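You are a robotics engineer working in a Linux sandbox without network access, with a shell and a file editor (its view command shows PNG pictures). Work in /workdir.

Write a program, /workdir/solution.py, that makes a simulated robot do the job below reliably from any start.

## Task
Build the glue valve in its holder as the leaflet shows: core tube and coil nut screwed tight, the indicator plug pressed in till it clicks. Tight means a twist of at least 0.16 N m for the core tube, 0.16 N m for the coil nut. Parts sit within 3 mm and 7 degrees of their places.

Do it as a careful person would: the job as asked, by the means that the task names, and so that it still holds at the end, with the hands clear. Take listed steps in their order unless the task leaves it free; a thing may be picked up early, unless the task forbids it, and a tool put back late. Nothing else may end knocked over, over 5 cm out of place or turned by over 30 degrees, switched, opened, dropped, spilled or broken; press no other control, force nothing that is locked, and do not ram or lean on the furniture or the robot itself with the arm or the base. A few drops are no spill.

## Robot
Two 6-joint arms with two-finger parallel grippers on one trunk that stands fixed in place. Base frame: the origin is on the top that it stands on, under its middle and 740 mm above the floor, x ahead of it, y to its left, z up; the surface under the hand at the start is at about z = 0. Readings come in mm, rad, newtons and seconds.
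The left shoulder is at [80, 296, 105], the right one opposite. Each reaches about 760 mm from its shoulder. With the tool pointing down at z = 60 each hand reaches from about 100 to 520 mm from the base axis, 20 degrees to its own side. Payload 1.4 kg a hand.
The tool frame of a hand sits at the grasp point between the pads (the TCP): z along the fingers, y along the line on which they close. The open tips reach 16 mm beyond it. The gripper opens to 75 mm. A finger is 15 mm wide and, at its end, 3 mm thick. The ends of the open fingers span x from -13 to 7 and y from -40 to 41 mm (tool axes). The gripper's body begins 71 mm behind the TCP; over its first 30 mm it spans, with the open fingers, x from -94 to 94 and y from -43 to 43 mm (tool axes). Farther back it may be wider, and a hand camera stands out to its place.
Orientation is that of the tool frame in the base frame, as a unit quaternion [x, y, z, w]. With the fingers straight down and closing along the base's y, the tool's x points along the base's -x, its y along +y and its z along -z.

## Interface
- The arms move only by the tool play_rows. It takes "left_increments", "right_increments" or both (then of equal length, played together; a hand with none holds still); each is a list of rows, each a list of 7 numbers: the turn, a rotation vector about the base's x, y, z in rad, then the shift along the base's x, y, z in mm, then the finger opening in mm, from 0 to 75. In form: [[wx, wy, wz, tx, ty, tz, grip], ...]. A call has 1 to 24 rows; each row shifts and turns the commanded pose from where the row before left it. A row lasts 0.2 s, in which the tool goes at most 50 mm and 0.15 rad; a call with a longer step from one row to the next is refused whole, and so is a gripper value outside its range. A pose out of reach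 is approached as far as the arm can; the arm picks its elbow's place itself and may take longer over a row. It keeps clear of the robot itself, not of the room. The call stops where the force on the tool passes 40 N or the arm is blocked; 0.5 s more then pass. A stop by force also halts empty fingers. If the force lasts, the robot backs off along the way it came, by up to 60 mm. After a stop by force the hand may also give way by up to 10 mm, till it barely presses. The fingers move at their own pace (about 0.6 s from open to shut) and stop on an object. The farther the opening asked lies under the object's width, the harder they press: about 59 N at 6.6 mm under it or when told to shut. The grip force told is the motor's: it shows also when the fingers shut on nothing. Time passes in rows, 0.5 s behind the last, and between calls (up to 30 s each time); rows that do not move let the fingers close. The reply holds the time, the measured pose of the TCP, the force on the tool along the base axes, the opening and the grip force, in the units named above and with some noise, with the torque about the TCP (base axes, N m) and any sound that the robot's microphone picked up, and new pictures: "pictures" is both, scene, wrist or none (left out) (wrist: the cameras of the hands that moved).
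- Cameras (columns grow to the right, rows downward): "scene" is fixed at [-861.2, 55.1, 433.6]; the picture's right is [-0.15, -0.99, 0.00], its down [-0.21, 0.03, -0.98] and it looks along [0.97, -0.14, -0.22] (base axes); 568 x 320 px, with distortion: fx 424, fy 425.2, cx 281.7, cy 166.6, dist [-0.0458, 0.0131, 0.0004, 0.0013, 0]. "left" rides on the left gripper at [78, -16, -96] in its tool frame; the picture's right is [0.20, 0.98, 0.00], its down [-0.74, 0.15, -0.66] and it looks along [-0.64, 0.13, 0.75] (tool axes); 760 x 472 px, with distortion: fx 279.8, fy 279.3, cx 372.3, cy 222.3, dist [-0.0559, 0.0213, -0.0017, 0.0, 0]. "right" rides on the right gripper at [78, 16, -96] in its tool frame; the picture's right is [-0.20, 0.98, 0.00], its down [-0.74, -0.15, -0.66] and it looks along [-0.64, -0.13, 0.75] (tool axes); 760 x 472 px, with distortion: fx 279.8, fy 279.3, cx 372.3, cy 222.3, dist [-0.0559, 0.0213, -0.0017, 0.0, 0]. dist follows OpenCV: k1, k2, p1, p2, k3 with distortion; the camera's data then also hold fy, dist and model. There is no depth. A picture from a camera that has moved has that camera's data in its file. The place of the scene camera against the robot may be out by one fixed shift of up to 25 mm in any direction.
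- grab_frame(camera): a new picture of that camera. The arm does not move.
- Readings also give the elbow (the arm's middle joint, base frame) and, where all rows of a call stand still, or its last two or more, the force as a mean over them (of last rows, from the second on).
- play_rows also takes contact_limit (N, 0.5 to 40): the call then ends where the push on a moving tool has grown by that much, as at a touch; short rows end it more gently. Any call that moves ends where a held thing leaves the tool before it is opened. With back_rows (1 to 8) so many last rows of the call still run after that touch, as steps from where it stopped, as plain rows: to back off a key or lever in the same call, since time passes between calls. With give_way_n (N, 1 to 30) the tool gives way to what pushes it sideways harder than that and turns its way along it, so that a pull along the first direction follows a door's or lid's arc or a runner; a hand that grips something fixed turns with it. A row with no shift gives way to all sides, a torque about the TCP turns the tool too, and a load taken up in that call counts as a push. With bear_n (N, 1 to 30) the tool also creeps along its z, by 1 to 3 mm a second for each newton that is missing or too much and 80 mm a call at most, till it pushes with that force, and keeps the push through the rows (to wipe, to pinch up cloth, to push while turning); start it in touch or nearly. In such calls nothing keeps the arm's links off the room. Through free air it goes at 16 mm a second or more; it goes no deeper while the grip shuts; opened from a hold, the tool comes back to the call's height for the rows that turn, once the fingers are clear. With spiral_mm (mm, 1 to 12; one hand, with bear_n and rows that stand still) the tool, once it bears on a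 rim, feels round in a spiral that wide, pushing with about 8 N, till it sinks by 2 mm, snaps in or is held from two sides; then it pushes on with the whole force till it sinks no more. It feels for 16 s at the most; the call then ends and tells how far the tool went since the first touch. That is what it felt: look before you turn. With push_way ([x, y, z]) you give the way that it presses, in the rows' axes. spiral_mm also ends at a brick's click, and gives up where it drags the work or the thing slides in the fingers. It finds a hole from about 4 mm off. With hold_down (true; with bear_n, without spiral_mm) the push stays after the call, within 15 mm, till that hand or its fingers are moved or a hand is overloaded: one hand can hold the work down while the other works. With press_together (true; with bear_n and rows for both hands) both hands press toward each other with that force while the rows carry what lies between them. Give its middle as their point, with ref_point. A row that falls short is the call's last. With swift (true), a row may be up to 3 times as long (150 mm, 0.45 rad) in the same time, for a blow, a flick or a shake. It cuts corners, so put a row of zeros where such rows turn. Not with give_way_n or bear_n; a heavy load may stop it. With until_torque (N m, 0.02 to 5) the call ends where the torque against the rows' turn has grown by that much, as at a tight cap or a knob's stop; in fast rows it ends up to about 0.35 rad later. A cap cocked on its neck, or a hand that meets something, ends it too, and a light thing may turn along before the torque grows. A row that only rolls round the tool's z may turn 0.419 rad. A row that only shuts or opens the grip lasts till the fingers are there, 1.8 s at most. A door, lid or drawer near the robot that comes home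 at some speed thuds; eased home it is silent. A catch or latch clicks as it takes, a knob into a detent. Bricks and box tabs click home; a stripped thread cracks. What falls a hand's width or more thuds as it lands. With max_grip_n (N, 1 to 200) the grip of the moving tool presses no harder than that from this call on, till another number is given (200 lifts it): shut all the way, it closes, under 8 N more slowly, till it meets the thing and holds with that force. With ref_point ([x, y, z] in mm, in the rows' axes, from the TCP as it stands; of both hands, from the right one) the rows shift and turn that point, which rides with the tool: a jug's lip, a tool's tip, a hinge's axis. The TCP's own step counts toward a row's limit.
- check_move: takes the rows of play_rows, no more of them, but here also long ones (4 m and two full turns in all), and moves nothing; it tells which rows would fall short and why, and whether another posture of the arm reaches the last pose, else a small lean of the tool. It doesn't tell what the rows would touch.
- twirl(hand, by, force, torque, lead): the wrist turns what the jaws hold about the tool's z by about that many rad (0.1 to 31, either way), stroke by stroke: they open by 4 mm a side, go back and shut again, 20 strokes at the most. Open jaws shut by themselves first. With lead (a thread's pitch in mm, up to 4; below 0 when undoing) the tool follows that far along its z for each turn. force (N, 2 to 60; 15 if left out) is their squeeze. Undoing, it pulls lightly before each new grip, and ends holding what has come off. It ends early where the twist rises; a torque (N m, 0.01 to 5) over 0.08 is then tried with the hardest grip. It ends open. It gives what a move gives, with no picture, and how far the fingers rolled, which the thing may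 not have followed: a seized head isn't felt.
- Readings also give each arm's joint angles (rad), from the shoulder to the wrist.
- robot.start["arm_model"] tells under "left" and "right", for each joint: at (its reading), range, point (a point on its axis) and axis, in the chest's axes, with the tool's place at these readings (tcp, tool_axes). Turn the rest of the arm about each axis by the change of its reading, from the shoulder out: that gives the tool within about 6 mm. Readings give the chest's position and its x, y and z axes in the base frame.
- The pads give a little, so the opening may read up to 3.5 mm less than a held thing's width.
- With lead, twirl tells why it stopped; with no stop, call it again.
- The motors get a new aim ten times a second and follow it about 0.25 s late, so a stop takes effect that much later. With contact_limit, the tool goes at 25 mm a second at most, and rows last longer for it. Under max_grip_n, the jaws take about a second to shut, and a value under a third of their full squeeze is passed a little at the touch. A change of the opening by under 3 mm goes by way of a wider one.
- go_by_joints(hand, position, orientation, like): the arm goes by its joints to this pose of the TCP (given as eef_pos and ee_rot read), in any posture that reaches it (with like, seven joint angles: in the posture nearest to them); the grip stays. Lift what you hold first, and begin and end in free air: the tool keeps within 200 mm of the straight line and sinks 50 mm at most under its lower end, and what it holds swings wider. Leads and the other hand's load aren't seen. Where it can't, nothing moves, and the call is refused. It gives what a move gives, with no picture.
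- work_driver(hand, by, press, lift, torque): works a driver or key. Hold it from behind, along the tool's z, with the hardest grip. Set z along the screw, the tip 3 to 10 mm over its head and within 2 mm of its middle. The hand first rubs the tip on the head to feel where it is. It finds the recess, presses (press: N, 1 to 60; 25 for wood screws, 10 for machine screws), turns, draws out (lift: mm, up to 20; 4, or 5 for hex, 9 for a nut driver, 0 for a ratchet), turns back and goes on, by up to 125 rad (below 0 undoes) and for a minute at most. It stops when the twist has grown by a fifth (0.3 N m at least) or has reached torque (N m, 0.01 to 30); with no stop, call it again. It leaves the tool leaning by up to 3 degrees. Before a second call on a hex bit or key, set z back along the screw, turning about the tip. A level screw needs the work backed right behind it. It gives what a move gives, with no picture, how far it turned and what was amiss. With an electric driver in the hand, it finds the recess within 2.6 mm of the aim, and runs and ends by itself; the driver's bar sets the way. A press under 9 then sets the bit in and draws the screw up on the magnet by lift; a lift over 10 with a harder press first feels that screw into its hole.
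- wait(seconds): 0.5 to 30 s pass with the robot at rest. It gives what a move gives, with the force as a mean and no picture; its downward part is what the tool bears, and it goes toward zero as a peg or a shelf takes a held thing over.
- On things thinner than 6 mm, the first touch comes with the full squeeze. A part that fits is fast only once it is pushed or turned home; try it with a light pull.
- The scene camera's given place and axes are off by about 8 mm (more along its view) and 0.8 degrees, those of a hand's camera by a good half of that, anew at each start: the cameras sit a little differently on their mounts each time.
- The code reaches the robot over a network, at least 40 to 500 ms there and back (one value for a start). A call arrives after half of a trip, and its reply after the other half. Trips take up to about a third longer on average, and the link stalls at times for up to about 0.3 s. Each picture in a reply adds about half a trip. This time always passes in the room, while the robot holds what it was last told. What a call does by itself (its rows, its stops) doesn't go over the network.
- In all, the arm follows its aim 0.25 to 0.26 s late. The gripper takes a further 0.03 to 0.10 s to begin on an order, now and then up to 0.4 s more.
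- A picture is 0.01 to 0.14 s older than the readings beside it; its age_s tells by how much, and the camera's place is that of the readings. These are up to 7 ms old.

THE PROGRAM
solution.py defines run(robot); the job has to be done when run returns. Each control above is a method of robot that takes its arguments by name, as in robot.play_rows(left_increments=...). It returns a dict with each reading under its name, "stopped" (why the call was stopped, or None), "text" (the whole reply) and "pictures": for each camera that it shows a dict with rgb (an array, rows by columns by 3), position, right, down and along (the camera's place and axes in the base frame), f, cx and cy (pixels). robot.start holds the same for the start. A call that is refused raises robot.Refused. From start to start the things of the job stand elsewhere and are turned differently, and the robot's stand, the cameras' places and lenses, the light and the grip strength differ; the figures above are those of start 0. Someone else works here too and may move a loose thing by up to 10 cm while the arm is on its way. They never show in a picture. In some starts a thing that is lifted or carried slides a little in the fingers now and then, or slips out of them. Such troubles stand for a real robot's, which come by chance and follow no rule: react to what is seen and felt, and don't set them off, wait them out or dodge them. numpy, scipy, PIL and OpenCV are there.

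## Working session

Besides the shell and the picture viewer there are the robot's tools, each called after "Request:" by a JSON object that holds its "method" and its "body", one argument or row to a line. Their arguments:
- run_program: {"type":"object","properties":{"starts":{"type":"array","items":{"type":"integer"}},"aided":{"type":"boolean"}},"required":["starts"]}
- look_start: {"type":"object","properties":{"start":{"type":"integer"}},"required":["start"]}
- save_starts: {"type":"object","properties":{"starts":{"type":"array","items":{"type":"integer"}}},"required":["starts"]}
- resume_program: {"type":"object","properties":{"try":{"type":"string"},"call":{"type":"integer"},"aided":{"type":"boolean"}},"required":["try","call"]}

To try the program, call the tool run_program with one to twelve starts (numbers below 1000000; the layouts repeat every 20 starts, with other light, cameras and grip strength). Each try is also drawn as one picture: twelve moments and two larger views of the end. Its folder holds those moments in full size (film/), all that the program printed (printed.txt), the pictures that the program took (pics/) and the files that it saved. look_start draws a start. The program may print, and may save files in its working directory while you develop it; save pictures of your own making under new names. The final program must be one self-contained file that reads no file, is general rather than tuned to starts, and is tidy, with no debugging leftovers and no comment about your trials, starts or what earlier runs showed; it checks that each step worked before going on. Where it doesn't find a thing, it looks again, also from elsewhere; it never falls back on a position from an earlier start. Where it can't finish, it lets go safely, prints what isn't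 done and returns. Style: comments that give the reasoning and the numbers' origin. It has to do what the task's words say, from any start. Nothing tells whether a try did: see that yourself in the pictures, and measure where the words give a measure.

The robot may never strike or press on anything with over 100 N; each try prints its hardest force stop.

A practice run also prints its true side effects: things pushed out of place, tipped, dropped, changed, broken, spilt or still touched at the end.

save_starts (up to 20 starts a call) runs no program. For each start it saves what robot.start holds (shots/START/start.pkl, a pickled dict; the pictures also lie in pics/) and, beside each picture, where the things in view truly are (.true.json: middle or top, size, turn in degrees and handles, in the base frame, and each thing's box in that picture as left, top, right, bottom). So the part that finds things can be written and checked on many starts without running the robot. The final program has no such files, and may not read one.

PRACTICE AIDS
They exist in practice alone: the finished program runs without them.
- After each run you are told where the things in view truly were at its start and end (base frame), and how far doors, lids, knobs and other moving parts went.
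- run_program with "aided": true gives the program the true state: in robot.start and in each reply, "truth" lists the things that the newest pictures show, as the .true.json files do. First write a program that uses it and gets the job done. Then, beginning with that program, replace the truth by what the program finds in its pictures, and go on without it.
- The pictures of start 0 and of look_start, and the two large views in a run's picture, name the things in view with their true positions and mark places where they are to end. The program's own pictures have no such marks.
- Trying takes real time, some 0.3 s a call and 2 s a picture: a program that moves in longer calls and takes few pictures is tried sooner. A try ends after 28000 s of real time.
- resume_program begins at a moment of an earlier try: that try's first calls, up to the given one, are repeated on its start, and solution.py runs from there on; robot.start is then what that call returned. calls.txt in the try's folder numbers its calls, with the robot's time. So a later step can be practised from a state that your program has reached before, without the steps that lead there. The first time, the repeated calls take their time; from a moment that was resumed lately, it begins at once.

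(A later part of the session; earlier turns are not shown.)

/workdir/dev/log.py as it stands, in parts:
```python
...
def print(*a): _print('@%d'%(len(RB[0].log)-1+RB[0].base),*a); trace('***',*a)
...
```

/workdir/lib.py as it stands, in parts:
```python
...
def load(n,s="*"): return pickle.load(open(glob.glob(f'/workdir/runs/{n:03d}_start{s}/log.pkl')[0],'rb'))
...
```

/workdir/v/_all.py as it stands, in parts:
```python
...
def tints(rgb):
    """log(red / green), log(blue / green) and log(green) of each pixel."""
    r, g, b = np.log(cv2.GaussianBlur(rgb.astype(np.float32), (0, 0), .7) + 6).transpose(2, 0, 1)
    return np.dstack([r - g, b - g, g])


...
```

```bash
cd /workdir && grep -n "plug" runs/035_start1/trace.txt | cut -c1-230 | tail -52; grep -h "insert\|plan" runs/035_start{2,12,14,15,16}/trace.txt | cut -c1-200 | grep "plug\|tube\|nozzle"; grep -n "nut" runs/035_start14/trace.txt | head -20 | cut -c1-200;  grep -n "nut" runs/035_start1/trace.txt | head -20 | cut -c1-200
```

```text
212:CHECKPOINT plug 858
213:plan plug 6.1 right lean 15.0 at [450. -50.  21.] None
214:863 r expect plug plu=0.65/0.5 |  z 21.4 tilt 0.0 | true [446, -51, 39] foot 21 tilt 0 yaw -88
215:866 r expect plug plu=0.58/1.2 |  z 21.4 tilt 0.0 | true [446, -51, 39] foot 21 tilt 0 yaw -88
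216:871 r expect plug plu=0.52/0.3 |  z 21.4 tilt 0.0 | true [446, -51, 39] foot 21 tilt 0 yaw -88
217:873 r take plug plu=0.49/1.0 |  z 21.4 tilt 0.3 | true [446, -51, 39] foot 21 tilt 0 yaw -88
218:875 r expect plug plu=0.49/0.9 |  z 53.5 tilt 0.4 | true [446, -51, 71] foot 53 tilt 0 yaw -88
219:878 r expect plug hol=0.78/0.6 plu=0.37/0.6 coi=0.64/1.7 | xy [ 1.53 -5.24] depth -17.9 sd [0.29 0.5  0.51] z 109.8 tilt 1.1 | true [371, -140, 127] foot 109 tilt 1 yaw -89
220:884 r hover plug hol=0.77/0.8 plu=0.58/0.9 coi=0.67/0.7 | xy [ 1.36 -0.25] depth -1.9 sd [0.24 0.99 0.83] z 93.7 tilt 3.4 | true [375, -138, 110] foot 92 tilt 2 yaw -91
221:890 r hover plug hol=0.76/1.3 coi=0.67/1.1 plu=0.56/0.6 | xy [0.42 0.51] depth -2.4 sd [0.23 0.83 0.67] z 94.2 tilt 0.8 | true [376, -138, 111] foot 92 tilt 5 yaw -91
222:893 r hover plug hol=0.76/1.4 coi=0.66/0.7 plu=0.58/0.6 | xy [-0.12 -0.1 ] depth -2.4 sd [0.21 0.74 0.6 ] z 94.2 tilt 0.5 | true [375, -137, 111] foot 92 tilt 5 yaw -91
223:895 r insert plug hol=0.76/1.2 coi=0.67/2.4 plu=0.55/0.4 | xy [ 0.74 -0.33] depth 6.5 sd [0.19 0.69 0.57] z 85.3 tilt 1.3 | true [376, -138, 102] foot 83 tilt 4 yaw -91
224:897 r insert plug hol=0.79/0.6 plu=0.48/0.3 coi=0.65/2.1 | xy [ 0.86 -0.36] depth 6.5 sd [0.19 0.66 0.54] z 85.4 tilt 0.3 | true [375, -138, 102] foot 83 tilt 5 yaw -92
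225:*** plug: it does not click
226:905 r recover plug hol=0.75/0.3 plu=0.46/0.7 coi=0.54/1.7 | xy [0.77 0.21] depth -19.5 sd [0.22 0.64 0.56] z 111.3 tilt 2.8 | true [375, -139, 128] foot 109 tilt 7 yaw -92
227:909 r put_down plug hol=0.58/1.2 plu=0.46/0.5 |  z 11.2 tilt 0.1 | true [234, -16, 27] foot 8 tilt 5 yaw -122
228:911 r put_down plug hol=0.57/1.2 plu=0.49/0.6 |  z 2.2 tilt 0.1 | true [233, -17, 18] foot -1 tilt 5 yaw -122
229:915 r put_down plug hol=0.62/1.1 plu=0.61/1.0 |  z 2.5 tilt 1.1 | true [235, -16, 18] foot 0 tilt 0 yaw -122
230:find plug 1 None ([235.0, -16.0, 18.0], 0)
231:919 lookout (no plug)
233:find plug 2 (np.float64(0.31), np.int64(2), array([238., -14.,  17.]), np.float64(1.0)) ([235.0, -16.0, 18.0], 0)
234:923 lookout (no plug)
236:find plug 3 (np.float64(0.48), np.int64(3), array([239., -14.,  18.]), np.float64(1.0)) ([235.0, -16.0, 18.0], 0)
237:plan plug 4.2 right lean 8.0 at [238. -14.   0.] None
238:927 r expect plug hol=0.60/0.9 plu=0.57/0.8 |  z 0.0 tilt 0.0 | true [235, -16, 18] foot 0 tilt 0 yaw -122
239:930 r expect plug hol=0.67/0.8 plu=0.51/1.2 |  z 0.0 tilt 0.0 | true [235, -16, 18] foot 0 tilt 0 yaw -122
240:934 r expect plug hol=0.60/0.9 plu=0.52/1.4 |  z 0.0 tilt 0.0 | true [235, -16, 18] foot 0 tilt 0 yaw -122
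241:937 r take plug hol=0.57/0.7 plu=0.55/1.4 |  z 0.1 tilt 0.9 | true [235, -16, 18] foot 0 tilt 1 yaw -123
242:939 r expect plug hol=0.60/1.0 plu=0.55/1.2 |  z 30.5 tilt 1.3 | true [235, -16, 48] foot 30 tilt 1 yaw -123
243:942 r expect plug hol=0.78/0.5 plu=0.48/0.8 coi=0.62/2.2 | xy [-0.98  1.31] depth -21.4 sd [0.23 0.39 0.53] z 113.3 tilt 0.4 | true [377, -138, 131] foot 113 tilt 1 yaw -91
244:949 r hover plug hol=0.76/0.7 plu=0.49/0.8 coi=0.56/1.4 | xy [-0.08  0.09] depth -3.9 sd [0.21 0.37 0.52] z 95.8 tilt 0.1 | true [376, -138, 114] foot 96 tilt 1 yaw -92
245:951 r insert plug hol=0.76/1.7 plu=0.53/0.7 coi=0.58/1.8 | xy [-0.09 -0.03] depth 0.5 sd [0.19 0.35 0.48] z 91.3 tilt 0.7 | true [376, -138, 109] foot 91 tilt 2 yaw -92
246:955 l witnesses plug hol=0.56/1.0 plu=0.44/0.5 coi=0.53/0.4 | xy [0.01 0.05] depth -4.0 sd [0.3  0.42 0.42] z 95.8 tilt 0.2 | true [376, -138, 113] foot 95 tilt 1 yaw -92
247:957 r hover plug hol=0.76/0.8 plu=0.49/0.6 coi=0.57/1.1 | xy [-0.07  0.01] depth -3.9 sd [0.18 0.29 0.37] z 95.7 tilt 0.2 | true [376, -138, 113] foot 96 tilt 1 yaw -92
248:958 l hover plug hol=0.55/0.6 coi=0.53/0.6 plu=0.41/0.4 | xy [-0.01 -0.  ] depth -3.9 sd [0.2  0.29 0.34] z 95.7 tilt 0.3 | true [376, -138, 113] foot 96 tilt 1 yaw -92
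249:960 r insert plug hol=0.75/0.6 plu=0.52/0.6 coi=0.55/1.7 | xy [-0.11  0.04] depth 0.3 sd [0.17 0.27 0.36] z 91.5 tilt 0.7 | true [376, -138, 109] foot 91 tilt 2 yaw -92
250:964 r hover plug hol=0.77/0.9 plu=0.54/0.5 coi=0.56/0.7 | xy [0.28 0.69] depth -2.2 sd [0.17 0.28 0.39] z 93.9 tilt 0.2 | true [376, -139, 111] foot 94 tilt 2 yaw -91
251:965 l hover plug hol=0.54/0.7 coi=0.53/0.7 plu=0.44/0.5 | xy [0.35 0.67] depth -2.3 sd [0.19 0.27 0.33] z 94.1 tilt 0.2 | true [377, -139, 111] foot 94 tilt 2 yaw -91
252:967 r insert plug hol=0.74/1.1 plu=0.54/0.6 coi=0.59/1.6 | xy [0.19 0.89] depth 0.3 sd [0.16 0.25 0.34] z 91.5 tilt 0.6 | true [377, -138, 109] foot 91 tilt 2 yaw -91
253:972 r hover plug hol=0.77/0.9 plu=0.50/0.4 coi=0.60/0.9 | xy [ 0.26 -0.83] depth -2.7 sd [0.16 0.25 0.37] z 94.5 tilt 0.3 | true [375, -139, 112] foot 94 tilt 2 yaw -93
254:973 l hover plug hol=0.55/0.6 coi=0.53/0.6 plu=0.44/0.4 | xy [ 0.3  -0.84] depth -2.8 sd [0.18 0.26 0.32] z 94.6 tilt 0.3 | true [375, -139, 112] foot 94 tilt 2 yaw -93
255:975 r insert plug hol=0.75/0.9 plu=0.55/0.5 coi=0.59/2.2 | xy [ 0.34 -0.73] depth 0.2 sd [0.15 0.23 0.33] z 91.6 tilt 0.7 | true [375, -138, 109] foot 91 tilt 2 yaw -93
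256:979 r hover plug hol=0.77/1.4 plu=0.48/0.4 coi=0.54/1.3 | xy [-0.38  0.17] depth -2.7 sd [0.15 0.24 0.36] z 94.5 tilt 0.4 | true [376, -138, 112] foot 94 tilt 1 yaw -92
257:980 l hover plug hol=0.55/0.5 coi=0.52/0.7 plu=0.45/0.3 | xy [-0.35  0.16] depth -2.8 sd [0.17 0.25 0.32] z 94.6 tilt 0.4 | true [376, -138, 112] foot 94 tilt 1 yaw -92
258:983 r hover plug hol=0.77/0.7 plu=0.51/0.4 coi=0.52/1.2 | xy [-0.98 -0.07] depth -2.7 sd [0.15 0.22 0.31] z 94.5 tilt 0.6 | true [376, -137, 112] foot 94 tilt 1 yaw -92
259:984 l hover plug hol=0.55/0.6 coi=0.54/0.6 plu=0.51/0.3 | xy [-0.96 -0.08] depth -2.7 sd [0.17 0.23 0.28] z 94.6 tilt 0.6 | true [376, -137, 112] foot 94 tilt 1 yaw -92
260:986 r insert plug hol=0.70/1.5 plu=0.58/0.4 coi=0.64/2.2 | xy [-1.36 -0.09] depth 7.7 sd [0.14 0.22 0.31] z 84.1 tilt 1.7 | true [376, -137, 102] foot 83 tilt 2 yaw -92
262:992 bring (no plug)
263:*** ok plug 992 83.0 0
265:998 r lookout plug hol=0.70/0.8 coi=0.69/0.8 plu=0.61/1.1 | xy [-0.47 -0.45] depth 7.8 sd [1.38 0.64 0.56] z 84.3 tilt 0.4 | true [376, -138, 101] foot 83 tilt 0 yaw -92
267:1002 r lookout plug hol=0.64/0.5 coi=0.67/1.0 plu=0.71/0.9 | xy [-0.65  0.4 ] depth 8.2 sd [0.55 0.49 0.36] z 84.2 tilt 0.4 | true [376, -138, 101] foot 83 tilt 0 yaw -92
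270:final ('body', np.float64(11.0), np.float64(0.5)) ('coil', np.float64(35.9), np.float64(-1.5)) ('nut', np.float64(14.3), np.float64(46.4)) ('plug', np.float64(8.2), np.float64(-0.4))
plan nozzle 4.5 left lean 8.0 at [382. 443.  -0.] None
115 l insert nozzle hol=0.65/1.3 noz=0.49/0.3 bod=0.48/1.1 | xy [0.11 0.04] depth 2.7 sd [0.33 0.21 0.43] z 37.2 tilt 0.6 | true [374, 130, 55] foot 38 tilt 1 yaw -29
plan tube 3.9 left lean -15.0 at [204. 147.   0.] None
298 l insert tube hol=0.69/0.7 tub=0.53/0.3 bod=0.52/0.8 | xy [-0.7  -0.81] depth -15.1 sd [0.28 0.33 0.49] z 76.1 tilt 2.1 | true [375, 130, 108] foot 75 tilt 2 yaw -113
307 l insert tube hol=0.66/0.8 tub=0.52/0.4 bod=0.53/1.4 | xy [ 0.22 -0.02] depth 5.8 sd [0.22 0.27 0.43] z 55.2 tilt 0.8 | true [375, 130, 88] foot 55 tilt 0 yaw -112
plan plug 5.2 left lean -15.0 at [460. 305.  21.] None
828 l insert plug hol=0.79/1.2 plu=0.53/0.5 coi=0.69/0.9 | xy [-0.53  0.05] depth 6.8 sd [0.25 0.3  0.43] z 85.2 tilt 1.9 | true [373, 163, 102] foot 84 tilt 2 yaw 91
830 l insert plug hol=0.79/1.3 plu=0.52/0.5 coi=0.74/1.6 | xy [-0.57  0.11] depth 7.0 sd [0.24 0.28 0.47] z 85.0 tilt 0.3 | true [373, 163, 102] foot 84 tilt 1 yaw 91
plan nozzle 4.0 right lean 0.0 at [211. -19.  -0.] None
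161 r insert nozzle hol=0.72/1.4 noz=0.60/0.4 bod=0.56/0.6 | xy [ 0.14 -0.21] depth 3.1 sd [0.26 0.17 0.39] z 36.7 tilt 0.3 | true [314, -68, 54] foot 37 tilt 1 yaw 92
plan tube 3.9 right lean 8.0 at [190. -68.   0.] None
473 r insert tube hol=0.71/0.6 tub=0.57/0.3 bod=0.53/0.8 | xy [-0.09 -0.67] depth -16.3 sd [0.32 0.27 0.34] z 77.2 tilt 1.8 | true [314, -67, 110] foot 77 tilt 2 yaw 14
484 r insert tube hol=0.73/0.5 tub=0.53/0.5 bod=0.59/1.2 | xy [ 0.03 -0.07] depth 6.0 sd [0.29 0.23 0.32] z 55.0 tilt 0.9 | true [314, -67, 88] foot 55 tilt 1 yaw 15
plan plug 4.8 left lean 15.0 at [286.  57.  21.] None
1017 l insert plug hol=0.71/1.2 plu=0.65/0.7 coi=0.67/0.8 | xy [-0.25  0.37] depth 6.6 sd [0.27 0.25 0.3 ] z 85.4 tilt 1.5 | true [292, -44, 102] foot 84 tilt 3 yaw -47
1019 l insert plug hol=0.73/0.8 plu=0.66/0.7 coi=0.62/0.6 | xy [-0.01  0.04] depth 6.7 sd [0.29 0.27 0.32] z 85.4 tilt 0.2 | true [292, -44, 102] foot 84 tilt 2 yaw -47
plan nozzle 7.0 left lean -15.0 at [480. 174.   0.] None
134 l insert nozzle hol=0.64/1.3 noz=0.90/0.6 bod=0.55/0.7 | xy [-0.31  0.21] depth 0.1 sd [0.24 0.24 0.64] z 39.6 tilt 0.6 | true [375, -70, 56] foot 39 tilt 0 yaw 10
157 l insert nozzle hol=0.68/0.9 noz=0.87/0.6 bod=0.56/0.8 | xy [-0.19  0.13] depth 0.2 sd [0.22 0.21 0.61] z 39.5 tilt 0.7 | true [374, -71, 56] foot 39 tilt 1 yaw 7
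165 l insert nozzle hol=0.64/0.8 noz=0.86/0.5 bod=0.56/0.4 | xy [-0.13  0.87] depth -0.2 sd [0.21 0.21 0.6 ] z 39.9 tilt 0.9 | true [375, -71, 56] foot 39 tilt 1 yaw 7
174 l insert nozzle hol=0.67/1.3 noz=0.84/0.5 bod=0.54/0.9 | xy [-0.4   0.07] depth 0.2 sd [0.21 0.2  0.58] z 39.5 tilt 0.9 | true [374, -70, 56] foot 39 tilt 1 yaw 6
176 l insert nozzle hol=0.65/0.7 noz=0.89/0.5 bod=0.57/0.4 | xy [-0.38  0.19] depth -0.0 sd [0.21 0.21 0.58] z 39.7 tilt 0.8 | true [374, -70, 56] foot 39 tilt 1 yaw 6
plan tube 3.9 right lean -15.0 at [ 307. -181.   -0.] None
319 r insert tube hol=0.70/2.4 tub=0.65/0.3 bod=0.53/1.4 | xy [2.88 1.69] depth -21.9 sd [0.27 0.28 0.6 ] z 82.8 tilt 1.0 | true [376, -72, 117] foot 84 tilt 1 yaw 86
334 r insert tube hol=0.68/1.3 tub=0.60/0.4 bod=0.53/1.2 | xy [ 0.3  -0.78] depth -15.9 sd [0.22 0.22 0.37] z 76.8 tilt 1.4 | true [374, -70, 110] foot 78 tilt 1 yaw 87
347 r insert tube hol=0.65/1.7 tub=0.62/0.3 bod=0.44/0.7 | xy [ 0.41 -0.26] depth 6.2 sd [0.18 0.19 0.37] z 54.7 tilt 1.2 | true [375, -70, 88] foot 55 tilt 1 yaw 87
plan plug 5.4 right lean 15.0 at [320.  73.  21.] None
888 r insert plug hol=0.75/1.0 plu=0.54/0.5 coi=0.74/1.5 | xy [-1.13 -0.18] depth 7.6 sd [0.19 0.41 0.38] z 84.4 tilt 1.4 | true [375, -37, 102] foot 84 tilt 1 yaw -90
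plan nozzle 5.7 left lean 8.0 at [490. 165.   0.] None
152 l insert nozzle hol=0.62/0.9 noz=0.50/0.3 bod=0.50/0.6 | xy [-0.21 -0.18] depth 3.7 sd [0.32 0.23 0.47] z 36.2 tilt 1.1 | true [375, 30, 53] foot 36 tilt 1 yaw 156
plan tube 4.8 right lean -22.0 at [ 393. -235.   -0.] None
318 r insert tube hol=0.65/1.0 tub=0.55/0.8 bod=0.77/0.4 | xy [ 0.62 -0.35] depth -14.7 sd [0.25 0.25 0.39] z 75.6 tilt 0.9 | true [375, 29, 108] foot 75 tilt 1 yaw -82
326 r insert tube hol=0.64/0.9 tub=0.57/1.1 bod=0.73/0.8 | xy [ 0.29 -0.02] depth 5.8 sd [0.19 0.21 0.39] z 55.1 tilt 0.4 | true [375, 29, 88] foot 55 tilt 0 yaw -83
plan plug 5.6 left lean 15.0 at [403. 140.  21.] None
934 l insert plug hol=0.73/0.5 plu=0.62/0.8 coi=0.62/0.8 | xy [ 0.06 -0.2 ] depth 6.6 sd [0.2  0.44 0.41] z 85.2 tilt 1.6 | true [372, 62, 102] foot 84 tilt 2 yaw -86
936 l insert plug hol=0.73/0.3 plu=0.63/0.7 coi=0.59/1.9 | xy [-0.1  -0.66] depth 7.0 sd [0.19 0.44 0.4 ] z 84.7 tilt 0.5 | true [371, 62, 102] foot 84 tilt 1 yaw -85
plan nozzle 4.5 left lean -7.0 at [213. 218.  -0.] None
158 l insert nozzle hol=0.64/0.7 noz=0.56/0.4 bod=0.50/0.8 | xy [-0.21 -0.4 ] depth 1.9 sd [0.18 0.21 0.42] z 37.6 tilt 0.6 | true [324, 30, 55] foot 38 tilt 1 yaw 171
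160 l insert nozzle hol=0.64/0.8 noz=0.63/0.4 bod=0.49/0.9 | xy [-0.27 -0.36] depth 1.8 sd [0.18 0.21 0.43] z 37.7 tilt 0.3 | true [324, 30, 55] foot 38 tilt 1 yaw 170
plan tube 4.6 right lean -22.0 at [323. -80.  -0.] None
347 r insert tube hol=0.81/0.9 tub=0.56/0.6 bod=0.50/1.0 | xy [ 0.25 -0.7 ] depth -14.7 sd [0.26 0.24 0.4 ] z 75.7 tilt 1.5 | true [323, 31, 108] foot 75 tilt 2 yaw 161
369 r insert tube hol=0.78/1.2 tub=0.59/0.9 bod=0.51/0.9 | xy [-0.11 -0.16] depth 5.5 sd [0.19 0.18 0.38] z 55.5 tilt 0.4 | true [324, 31, 88] foot 55 tilt 1 yaw 161
plan plug 5.0 left lean 8.0 at [406. 178.  21.] None
1022 l insert plug hol=0.72/1.0 plu=0.56/0.7 coi=0.67/0.9 | xy [-0.16 -0.05] depth 7.7 sd [0.2  0.42 0.45] z 84.6 tilt 1.9 | true [326, 63, 102] foot 83 tilt 3 yaw -92
7:find nut 12 (np.float64(5.04), np.int64(3), array([255., -24.,   5.]), np.float64(1.0)) ([261.0, -22.0, 8.0], 0)
135:CHECKPOINT nut 548
136:plan nut 4.4 right lean 8.0 at [252. -24.  -2.] None
137:555 r expect nut hol=0.74/1.0 nut=0.64/1.5 |  z -2.5 tilt 0.0 | true [261, -22, 8] foot 0 tilt 0 yaw 74
138:558 r expect nut hol=0.69/1.6 nut=0.02/0.0 |  z -2.5 tilt 0.0 | true [217, -85, 8] foot 0 tilt 0 yaw 69
139:*** nut: the nut is not seen where it was
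140:find nut 1 None ([217.0, -85.0, 8.0], 0)
141:563 lookout (no nut)
143:find nut 2 None ([217.0, -85.0, 8.0], 0)
144:567 lookout (no nut)
146:find nut 3 (np.float64(0.77), np.int64(1), array([209., -87.,   5.]), np.float64(1.0)) ([217.0, -85.0, 8.0], 0)
147:571 lookout (no nut)
149:find nut 4 (np.float64(1.45), np.int64(2), array([209., -87.,   5.]), np.float64(1.0)) ([217.0, -85.0, 8.0], 0)
150:plan nut 4.3 right lean 8.0 at [208. -86.  -3.] None
151:575 r expect nut hol=0.68/0.9 nut=0.67/1.1 |  z -2.6 tilt 0.0 | true [217, -85, 8] foot 0 tilt 0 yaw 69
152:578 r expect nut hol=0.70/0.8 nut=0.60/1.6 |  z -2.6 tilt 0.0 | true [217, -85, 8] foot 0 tilt 0 yaw 69
153:582 r expect nut hol=0.66/0.8 nut=0.67/1.5 |  z -2.6 tilt 0.0 | true [217, -85, 8] foot 0 tilt 0 yaw 69
154:585 r take nut hol=0.66/0.7 nut=0.64/2.3 |  z -2.5 tilt 0.3 | true [218, -85, 8] foot 0 tilt 0 yaw 69
155:587 r expect nut hol=0.70/0.6 nut=0.70/1.4 |  z 26.1 tilt 0.4 | true [217, -86, 37] foot 29 tilt 0 yaw 69
156:590 r expect nut hol=0.61/0.7 nut=0.71/1.2 tub=0.60/0.5 | xy [ 0.34 -2.07] depth -10.1 sd [0.41 0.32 0.47] z 127.2 tilt 0.3 | true [371, -72, 138] foot 129 tilt 0 yaw 64
7:find nut 12 (np.float64(3.44), np.int64(3), array([ 276., -183.,    5.]), np.float64(1.0)) ([270.0, -185.0, 8.0], 0)
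155:CHECKPOINT nut 567
156:plan nut 4.3 right lean 8.0 at [ 274. -187.   -2.] None
157:*** nut: no free way for the left arm
158:find nut 1 (np.float64(0.8), np.int64(1), array([ 272., -185.,    5.]), np.float64(1.0)) ([270.0, -185.0, 8.0], 0)
159:576 lookout (no nut)
161:find nut 2 (np.float64(1.4), np.int64(2), array([ 271., -185.,    5.]), np.float64(1.0)) ([270.0, -185.0, 8.0], 0)
162:plan nut 4.7 right lean 8.0 at [ 273. -185.   -3.] None
163:580 r expect nut hol=0.62/0.5 nut=0.65/1.2 |  z -2.6 tilt 0.0 | true [270, -185, 8] foot 0 tilt 0 yaw -136
164:583 r expect nut hol=0.54/1.3 nut=0.02/0.0 |  z -2.6 tilt 0.0 | true [258, -91, 8] foot 0 tilt 0 yaw -127
165:*** nut: the nut is not seen where it was
166:find nut 1 None ([258.0, -91.0, 8.0], 0)
167:588 lookout (no nut)
169:find nut 2 (np.float64(0.18), np.int64(1), array([264., -91.,  13.]), np.float64(0.0)) ([258.0, -91.0, 8.0], 0)
170:592 lookout (no nut)
172:find nut 3 (np.float64(1.03), np.int64(2), array([262., -92.,   5.]), np.float64(1.0)) ([258.0, -91.0, 8.0], 0)
173:plan nut 4.2 right lean 8.0 at [262. -90.  -3.] None
174:596 r expect nut hol=0.74/0.8 nut=0.57/1.0 |  z -2.6 tilt 0.0 | true [258, -91, 8] foot 0 tilt 0 yaw -127
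175:599 r expect nut hol=0.74/0.9 nut=0.50/2.1 |  z -2.6 tilt 0.0 | true [258, -91, 8] foot 0 tilt 0 yaw -127
176:604 r expect nut hol=0.71/0.8 nut=0.56/2.2 |  z -2.6 tilt 0.0 | true [258, -91, 8] foot 0 tilt 0 yaw -127
```

```bash
cd /workdir && grep -H "lookout plug.*xy" runs/03[3-5]_*/trace.txt | sed 's/runs.//; s/.trace.txt//' | cut -c1-150; echo; grep -H "insert plug" runs/03[3-5]_*/trace.txt | sed 's/runs.//; s/.trace.txt//; s/hol=.*| xy/xy/' | cut -c1-110; cat ed.py mk.py; python3 - <<'E'
import pickle,numpy as np
TP={r[0]:r[2] for r in pickle.load(open('/workdir/v/tints.pkl','rb'))}
for s,T in sorted(TP.items()): print(s,T[:2,3].round(),round(np.degrees(np.arctan2(T[1,0],T[0,0]))),end=' | ')
E
```

```text
033_start4:1180 r lookout plug hol=0.66/1.5 coi=0.70/1.0 plu=0.56/0.8 | xy [-0.47 -0.5 ] depth 7.8 sd [1.48 0.67 0.66] z 83.9 tilt 0.3 | true [376, -3
033_start4:1184 r lookout plug hol=0.59/0.6 coi=0.68/1.0 plu=0.64/0.9 | xy [-0.58  0.15] depth 8.0 sd [0.58 0.55 0.42] z 83.9 tilt 0.2 | true [376, -3
034_start0:840 r lookout plug hol=0.78/0.7 coi=0.69/0.6 plu=0.64/1.3 | xy [ 0.04 -0.37] depth 7.4 sd [1.06 1.18 0.5 ] z 84.8 tilt 2.2 | true [363, -11
034_start0:845 r lookout plug hol=0.64/1.1 coi=0.77/0.9 plu=0.74/1.5 | xy [-0.18  0.1 ] depth 7.8 sd [0.38 0.41 0.31] z 84.6 tilt 0.9 | true [363, -11
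034_start3:954 r lookout plug hol=0.57/1.3 coi=0.53/1.8 plu=0.47/0.5 | xy [-0.76 -1.66] depth 8.7 sd [1.38 0.63 0.59] z 84.7 tilt 0.4 | true [326, 13,
034_start3:958 r lookout plug hol=0.56/1.4 coi=0.56/1.1 plu=0.57/1.0 | xy [-1.07 -0.84] depth 9.0 sd [0.63 0.49 0.39] z 84.5 tilt 0.8 | true [326, 13,
034_start6:785 r lookout plug hol=0.76/1.0 coi=0.68/1.5 plu=0.60/1.0 | xy [-0.76 -1.86] depth 8.1 sd [1.04 1.12 0.51] z 84.4 tilt 1.7 | true [364, -11
034_start6:790 r lookout plug hol=0.61/0.4 coi=0.74/0.4 plu=0.67/1.4 | xy [-1.02 -1.09] depth 8.4 sd [0.46 0.46 0.32] z 84.2 tilt 0.7 | true [364, -11
034_start8:846 l lookout plug hol=0.56/1.3 coi=0.58/1.4 plu=0.62/0.5 | xy [-1.08 -0.52] depth 8.0 sd [1.51 0.53 0.65] z 84.6 tilt 0.6 | true [375, 162
034_start8:850 l lookout plug hol=0.60/0.6 plu=0.56/0.6 coi=0.60/1.4 | xy [-0.99 -0.2 ] depth 8.3 sd [0.48 0.43 0.4 ] z 84.4 tilt 1.0 | true [375, 162
034_start9:887 r lookout plug hol=0.74/0.6 coi=0.65/0.7 plu=0.58/0.9 | xy [-0.53 -0.45] depth 7.6 sd [1.44 0.41 0.52] z 84.8 tilt 1.3 | true [380, -13
034_start9:891 r lookout plug hol=0.65/0.9 coi=0.67/1.1 plu=0.66/0.7 | xy [-0.59  0.26] depth 7.9 sd [0.52 0.37 0.33] z 84.7 tilt 1.0 | true [380, -13
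035_start1:998 r lookout plug hol=0.70/0.8 coi=0.69/0.8 plu=0.61/1.1 | xy [-0.47 -0.45] depth 7.8 sd [1.38 0.64 0.56] z 84.3 tilt 0.4 | true [376, -13
035_start1:1002 r lookout plug hol=0.64/0.5 coi=0.67/1.0 plu=0.71/0.9 | xy [-0.65  0.4 ] depth 8.2 sd [0.55 0.49 0.36] z 84.2 tilt 0.4 | true [376, -1
035_start12:1031 r lookout plug hol=0.62/1.1 coi=0.70/1.0 plu=0.54/1.0 | xy [-0.36 -0.38] depth 8.3 sd [0.78 1.26 0.53] z 84.2 tilt 1.4 | true [291, -
035_start12:1036 r lookout plug hol=0.62/1.7 coi=0.68/0.7 plu=0.66/0.4 | xy [-0.37 -0.18] depth 8.4 sd [0.38 0.46 0.35] z 84.3 tilt 1.3 | true [291, -
035_start14:898 r lookout plug hol=0.70/1.5 coi=0.75/1.2 plu=0.62/0.8 | xy [-0.44 -1.23] depth 8.3 sd [1.32 0.63 0.87] z 84.3 tilt 0.3 | true [375, -3
035_start14:902 r lookout plug hol=0.60/0.5 coi=0.73/1.2 plu=0.71/1.0 | xy [-0.61 -0.18] depth 8.9 sd [0.53 0.52 0.47] z 84.1 tilt 0.2 | true [375, -3
035_start15:945 l lookout plug hol=0.68/0.8 coi=0.70/0.7 plu=0.59/0.5 | xy [-0.3  -0.48] depth 7.9 sd [1.38 0.63 0.53] z 84.2 tilt 0.6 | true [371, 63
035_start15:950 l lookout plug hol=0.56/1.2 plu=0.54/0.9 coi=0.58/1.9 | xy [-0.59  0.2 ] depth 8.2 sd [0.43 0.36 0.27] z 84.2 tilt 0.7 | true [371, 63
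035_start16:1033 l lookout plug hol=0.75/0.5 coi=0.72/0.8 plu=0.59/0.5 | xy [-0.35 -0.06] depth 8.0 sd [1.45 0.42 0.55] z 84.4 tilt 0.2 | true [326, 6
035_start16:1038 l lookout plug hol=0.65/0.7 plu=0.60/0.8 coi=0.67/1.6 | xy [-0.5   0.43] depth 8.4 sd [0.39 0.34 0.26] z 84.2 tilt 0.4 | true [326, 6
035_start2:842 l lookout plug hol=0.68/0.7 coi=0.64/0.9 plu=0.58/0.7 | xy [-0.25 -0.  ] depth 7.8 sd [1.57 0.5  0.66] z 84.5 tilt 0.5 | true [373, 163
035_start2:846 l lookout plug hol=0.54/1.3 plu=0.52/1.0 coi=0.56/2.3 | xy [-0.49 -0.05] depth 8.5 sd [0.5  0.41 0.33] z 84.1 tilt 1.1 | true [373, 163

033_start4:1168 l insert plug xy [0.07 0.09] depth 4.5 sd [0.18 0.37 0.26] z 86.9 tilt 0.6 | true [376, -37, 1
034_start0:829 r insert plug xy [-0.11 -0.41] depth 7.0 sd [0.22 0.27 0.6 ] z 84.7 tilt 1.7 | true [363, -115,
034_start3:941 l insert plug xy [-0.32  0.04] depth 5.2 sd [0.2  0.48 0.44] z 86.7 tilt 1.2 | true [326, 12, 1
034_start6:775 r insert plug xy [-0.32 -0.37] depth 7.7 sd [0.23 0.26 0.62] z 84.1 tilt 1.6 | true [364, -113,
034_start8:785 l insert plug xy [-0.58 -0.06] depth 5.5 sd [0.22 0.42 0.57] z 86.5 tilt 1.2 | true [375, 163, 
034_start8:835 l insert plug xy [0.27 0.09] depth 7.8 sd [0.26 0.23 0.59] z 84.1 tilt 2.1 | true [376, 163, 10
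034_start9:876 r insert plug xy [ 1.95 -0.12] depth 6.7 sd [0.27 1.25 0.96] z 85.4 tilt 6.2 | true [381, -137,
035_start1:895 r insert plug xy [ 0.74 -0.33] depth 6.5 sd [0.19 0.69 0.57] z 85.3 tilt 1.3 | true [376, -138,
035_start1:897 r insert plug xy [ 0.86 -0.36] depth 6.5 sd [0.19 0.66 0.54] z 85.4 tilt 0.3 | true [375, -138,
035_start1:951 r insert plug xy [-0.09 -0.03] depth 0.5 sd [0.19 0.35 0.48] z 91.3 tilt 0.7 | true [376, -138,
035_start1:960 r insert plug xy [-0.11  0.04] depth 0.3 sd [0.17 0.27 0.36] z 91.5 tilt 0.7 | true [376, -138,
035_start1:967 r insert plug xy [0.19 0.89] depth 0.3 sd [0.16 0.25 0.34] z 91.5 tilt 0.6 | true [377, -138, 1
035_start1:975 r insert plug xy [ 0.34 -0.73] depth 0.2 sd [0.15 0.23 0.33] z 91.6 tilt 0.7 | true [375, -138,
035_start1:986 r insert plug xy [-1.36 -0.09] depth 7.7 sd [0.14 0.22 0.31] z 84.1 tilt 1.7 | true [376, -137,
035_start12:1017 l insert plug xy [-0.25  0.37] depth 6.6 sd [0.27 0.25 0.3 ] z 85.4 tilt 1.5 | true [292, -44
035_start12:1019 l insert plug xy [-0.01  0.04] depth 6.7 sd [0.29 0.27 0.32] z 85.4 tilt 0.2 | true [292, -44
035_start14:888 r insert plug xy [-1.13 -0.18] depth 7.6 sd [0.19 0.41 0.38] z 84.4 tilt 1.4 | true [375, -37,
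035_start15:934 l insert plug xy [ 0.06 -0.2 ] depth 6.6 sd [0.2  0.44 0.41] z 85.2 tilt 1.6 | true [372, 62, 
035_start15:936 l insert plug xy [-0.1  -0.66] depth 7.0 sd [0.19 0.44 0.4 ] z 84.7 tilt 0.5 | true [371, 62, 
035_start16:1022 l insert plug xy [-0.16 -0.05] depth 7.7 sd [0.2  0.42 0.45] z 84.6 tilt 1.9 | true [326, 63,
035_start2:828 l insert plug xy [-0.53  0.05] depth 6.8 sd [0.25 0.3  0.43] z 85.2 tilt 1.9 | true [373, 163, 
035_start2:830 l insert plug xy [-0.57  0.11] depth 7.0 sd [0.24 0.28 0.47] z 85.0 tilt 0.3 | true [373, 163, 
def sub(f,a,b,n=1):
    p='/workdir/src/'+[x for x in __import__('os').listdir('/workdir/src') if x[0]==f and x.endswith('.py')][0] if len(f)==1 else f
    s=open(p).read(); assert s.count(a)>=1 and (n==0 or s.count(a)==n),(f,s.count(a),a[:70]); open(p,'w').write(s.replace(a,b))
import glob,sys
def source(skip=()):
    return ''.join(open(f).read() for f in sorted(glob.glob('/workdir/src/[a-z]_*.py')) if f.split('/')[-1][0] not in skip)
if __name__=='__main__':
    s=source()
    for f in sys.argv[1:]: s+='\n\n'+open(f).read()
    compile(s,'solution.py','exec'); open('/workdir/solution.py','w').write(s); print(s.count('\n'),'lines')Traceback (most recent call last):
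  File "<stdin>", line 3, in <module>
KeyError: (slice(None, 2, None), 3)
```

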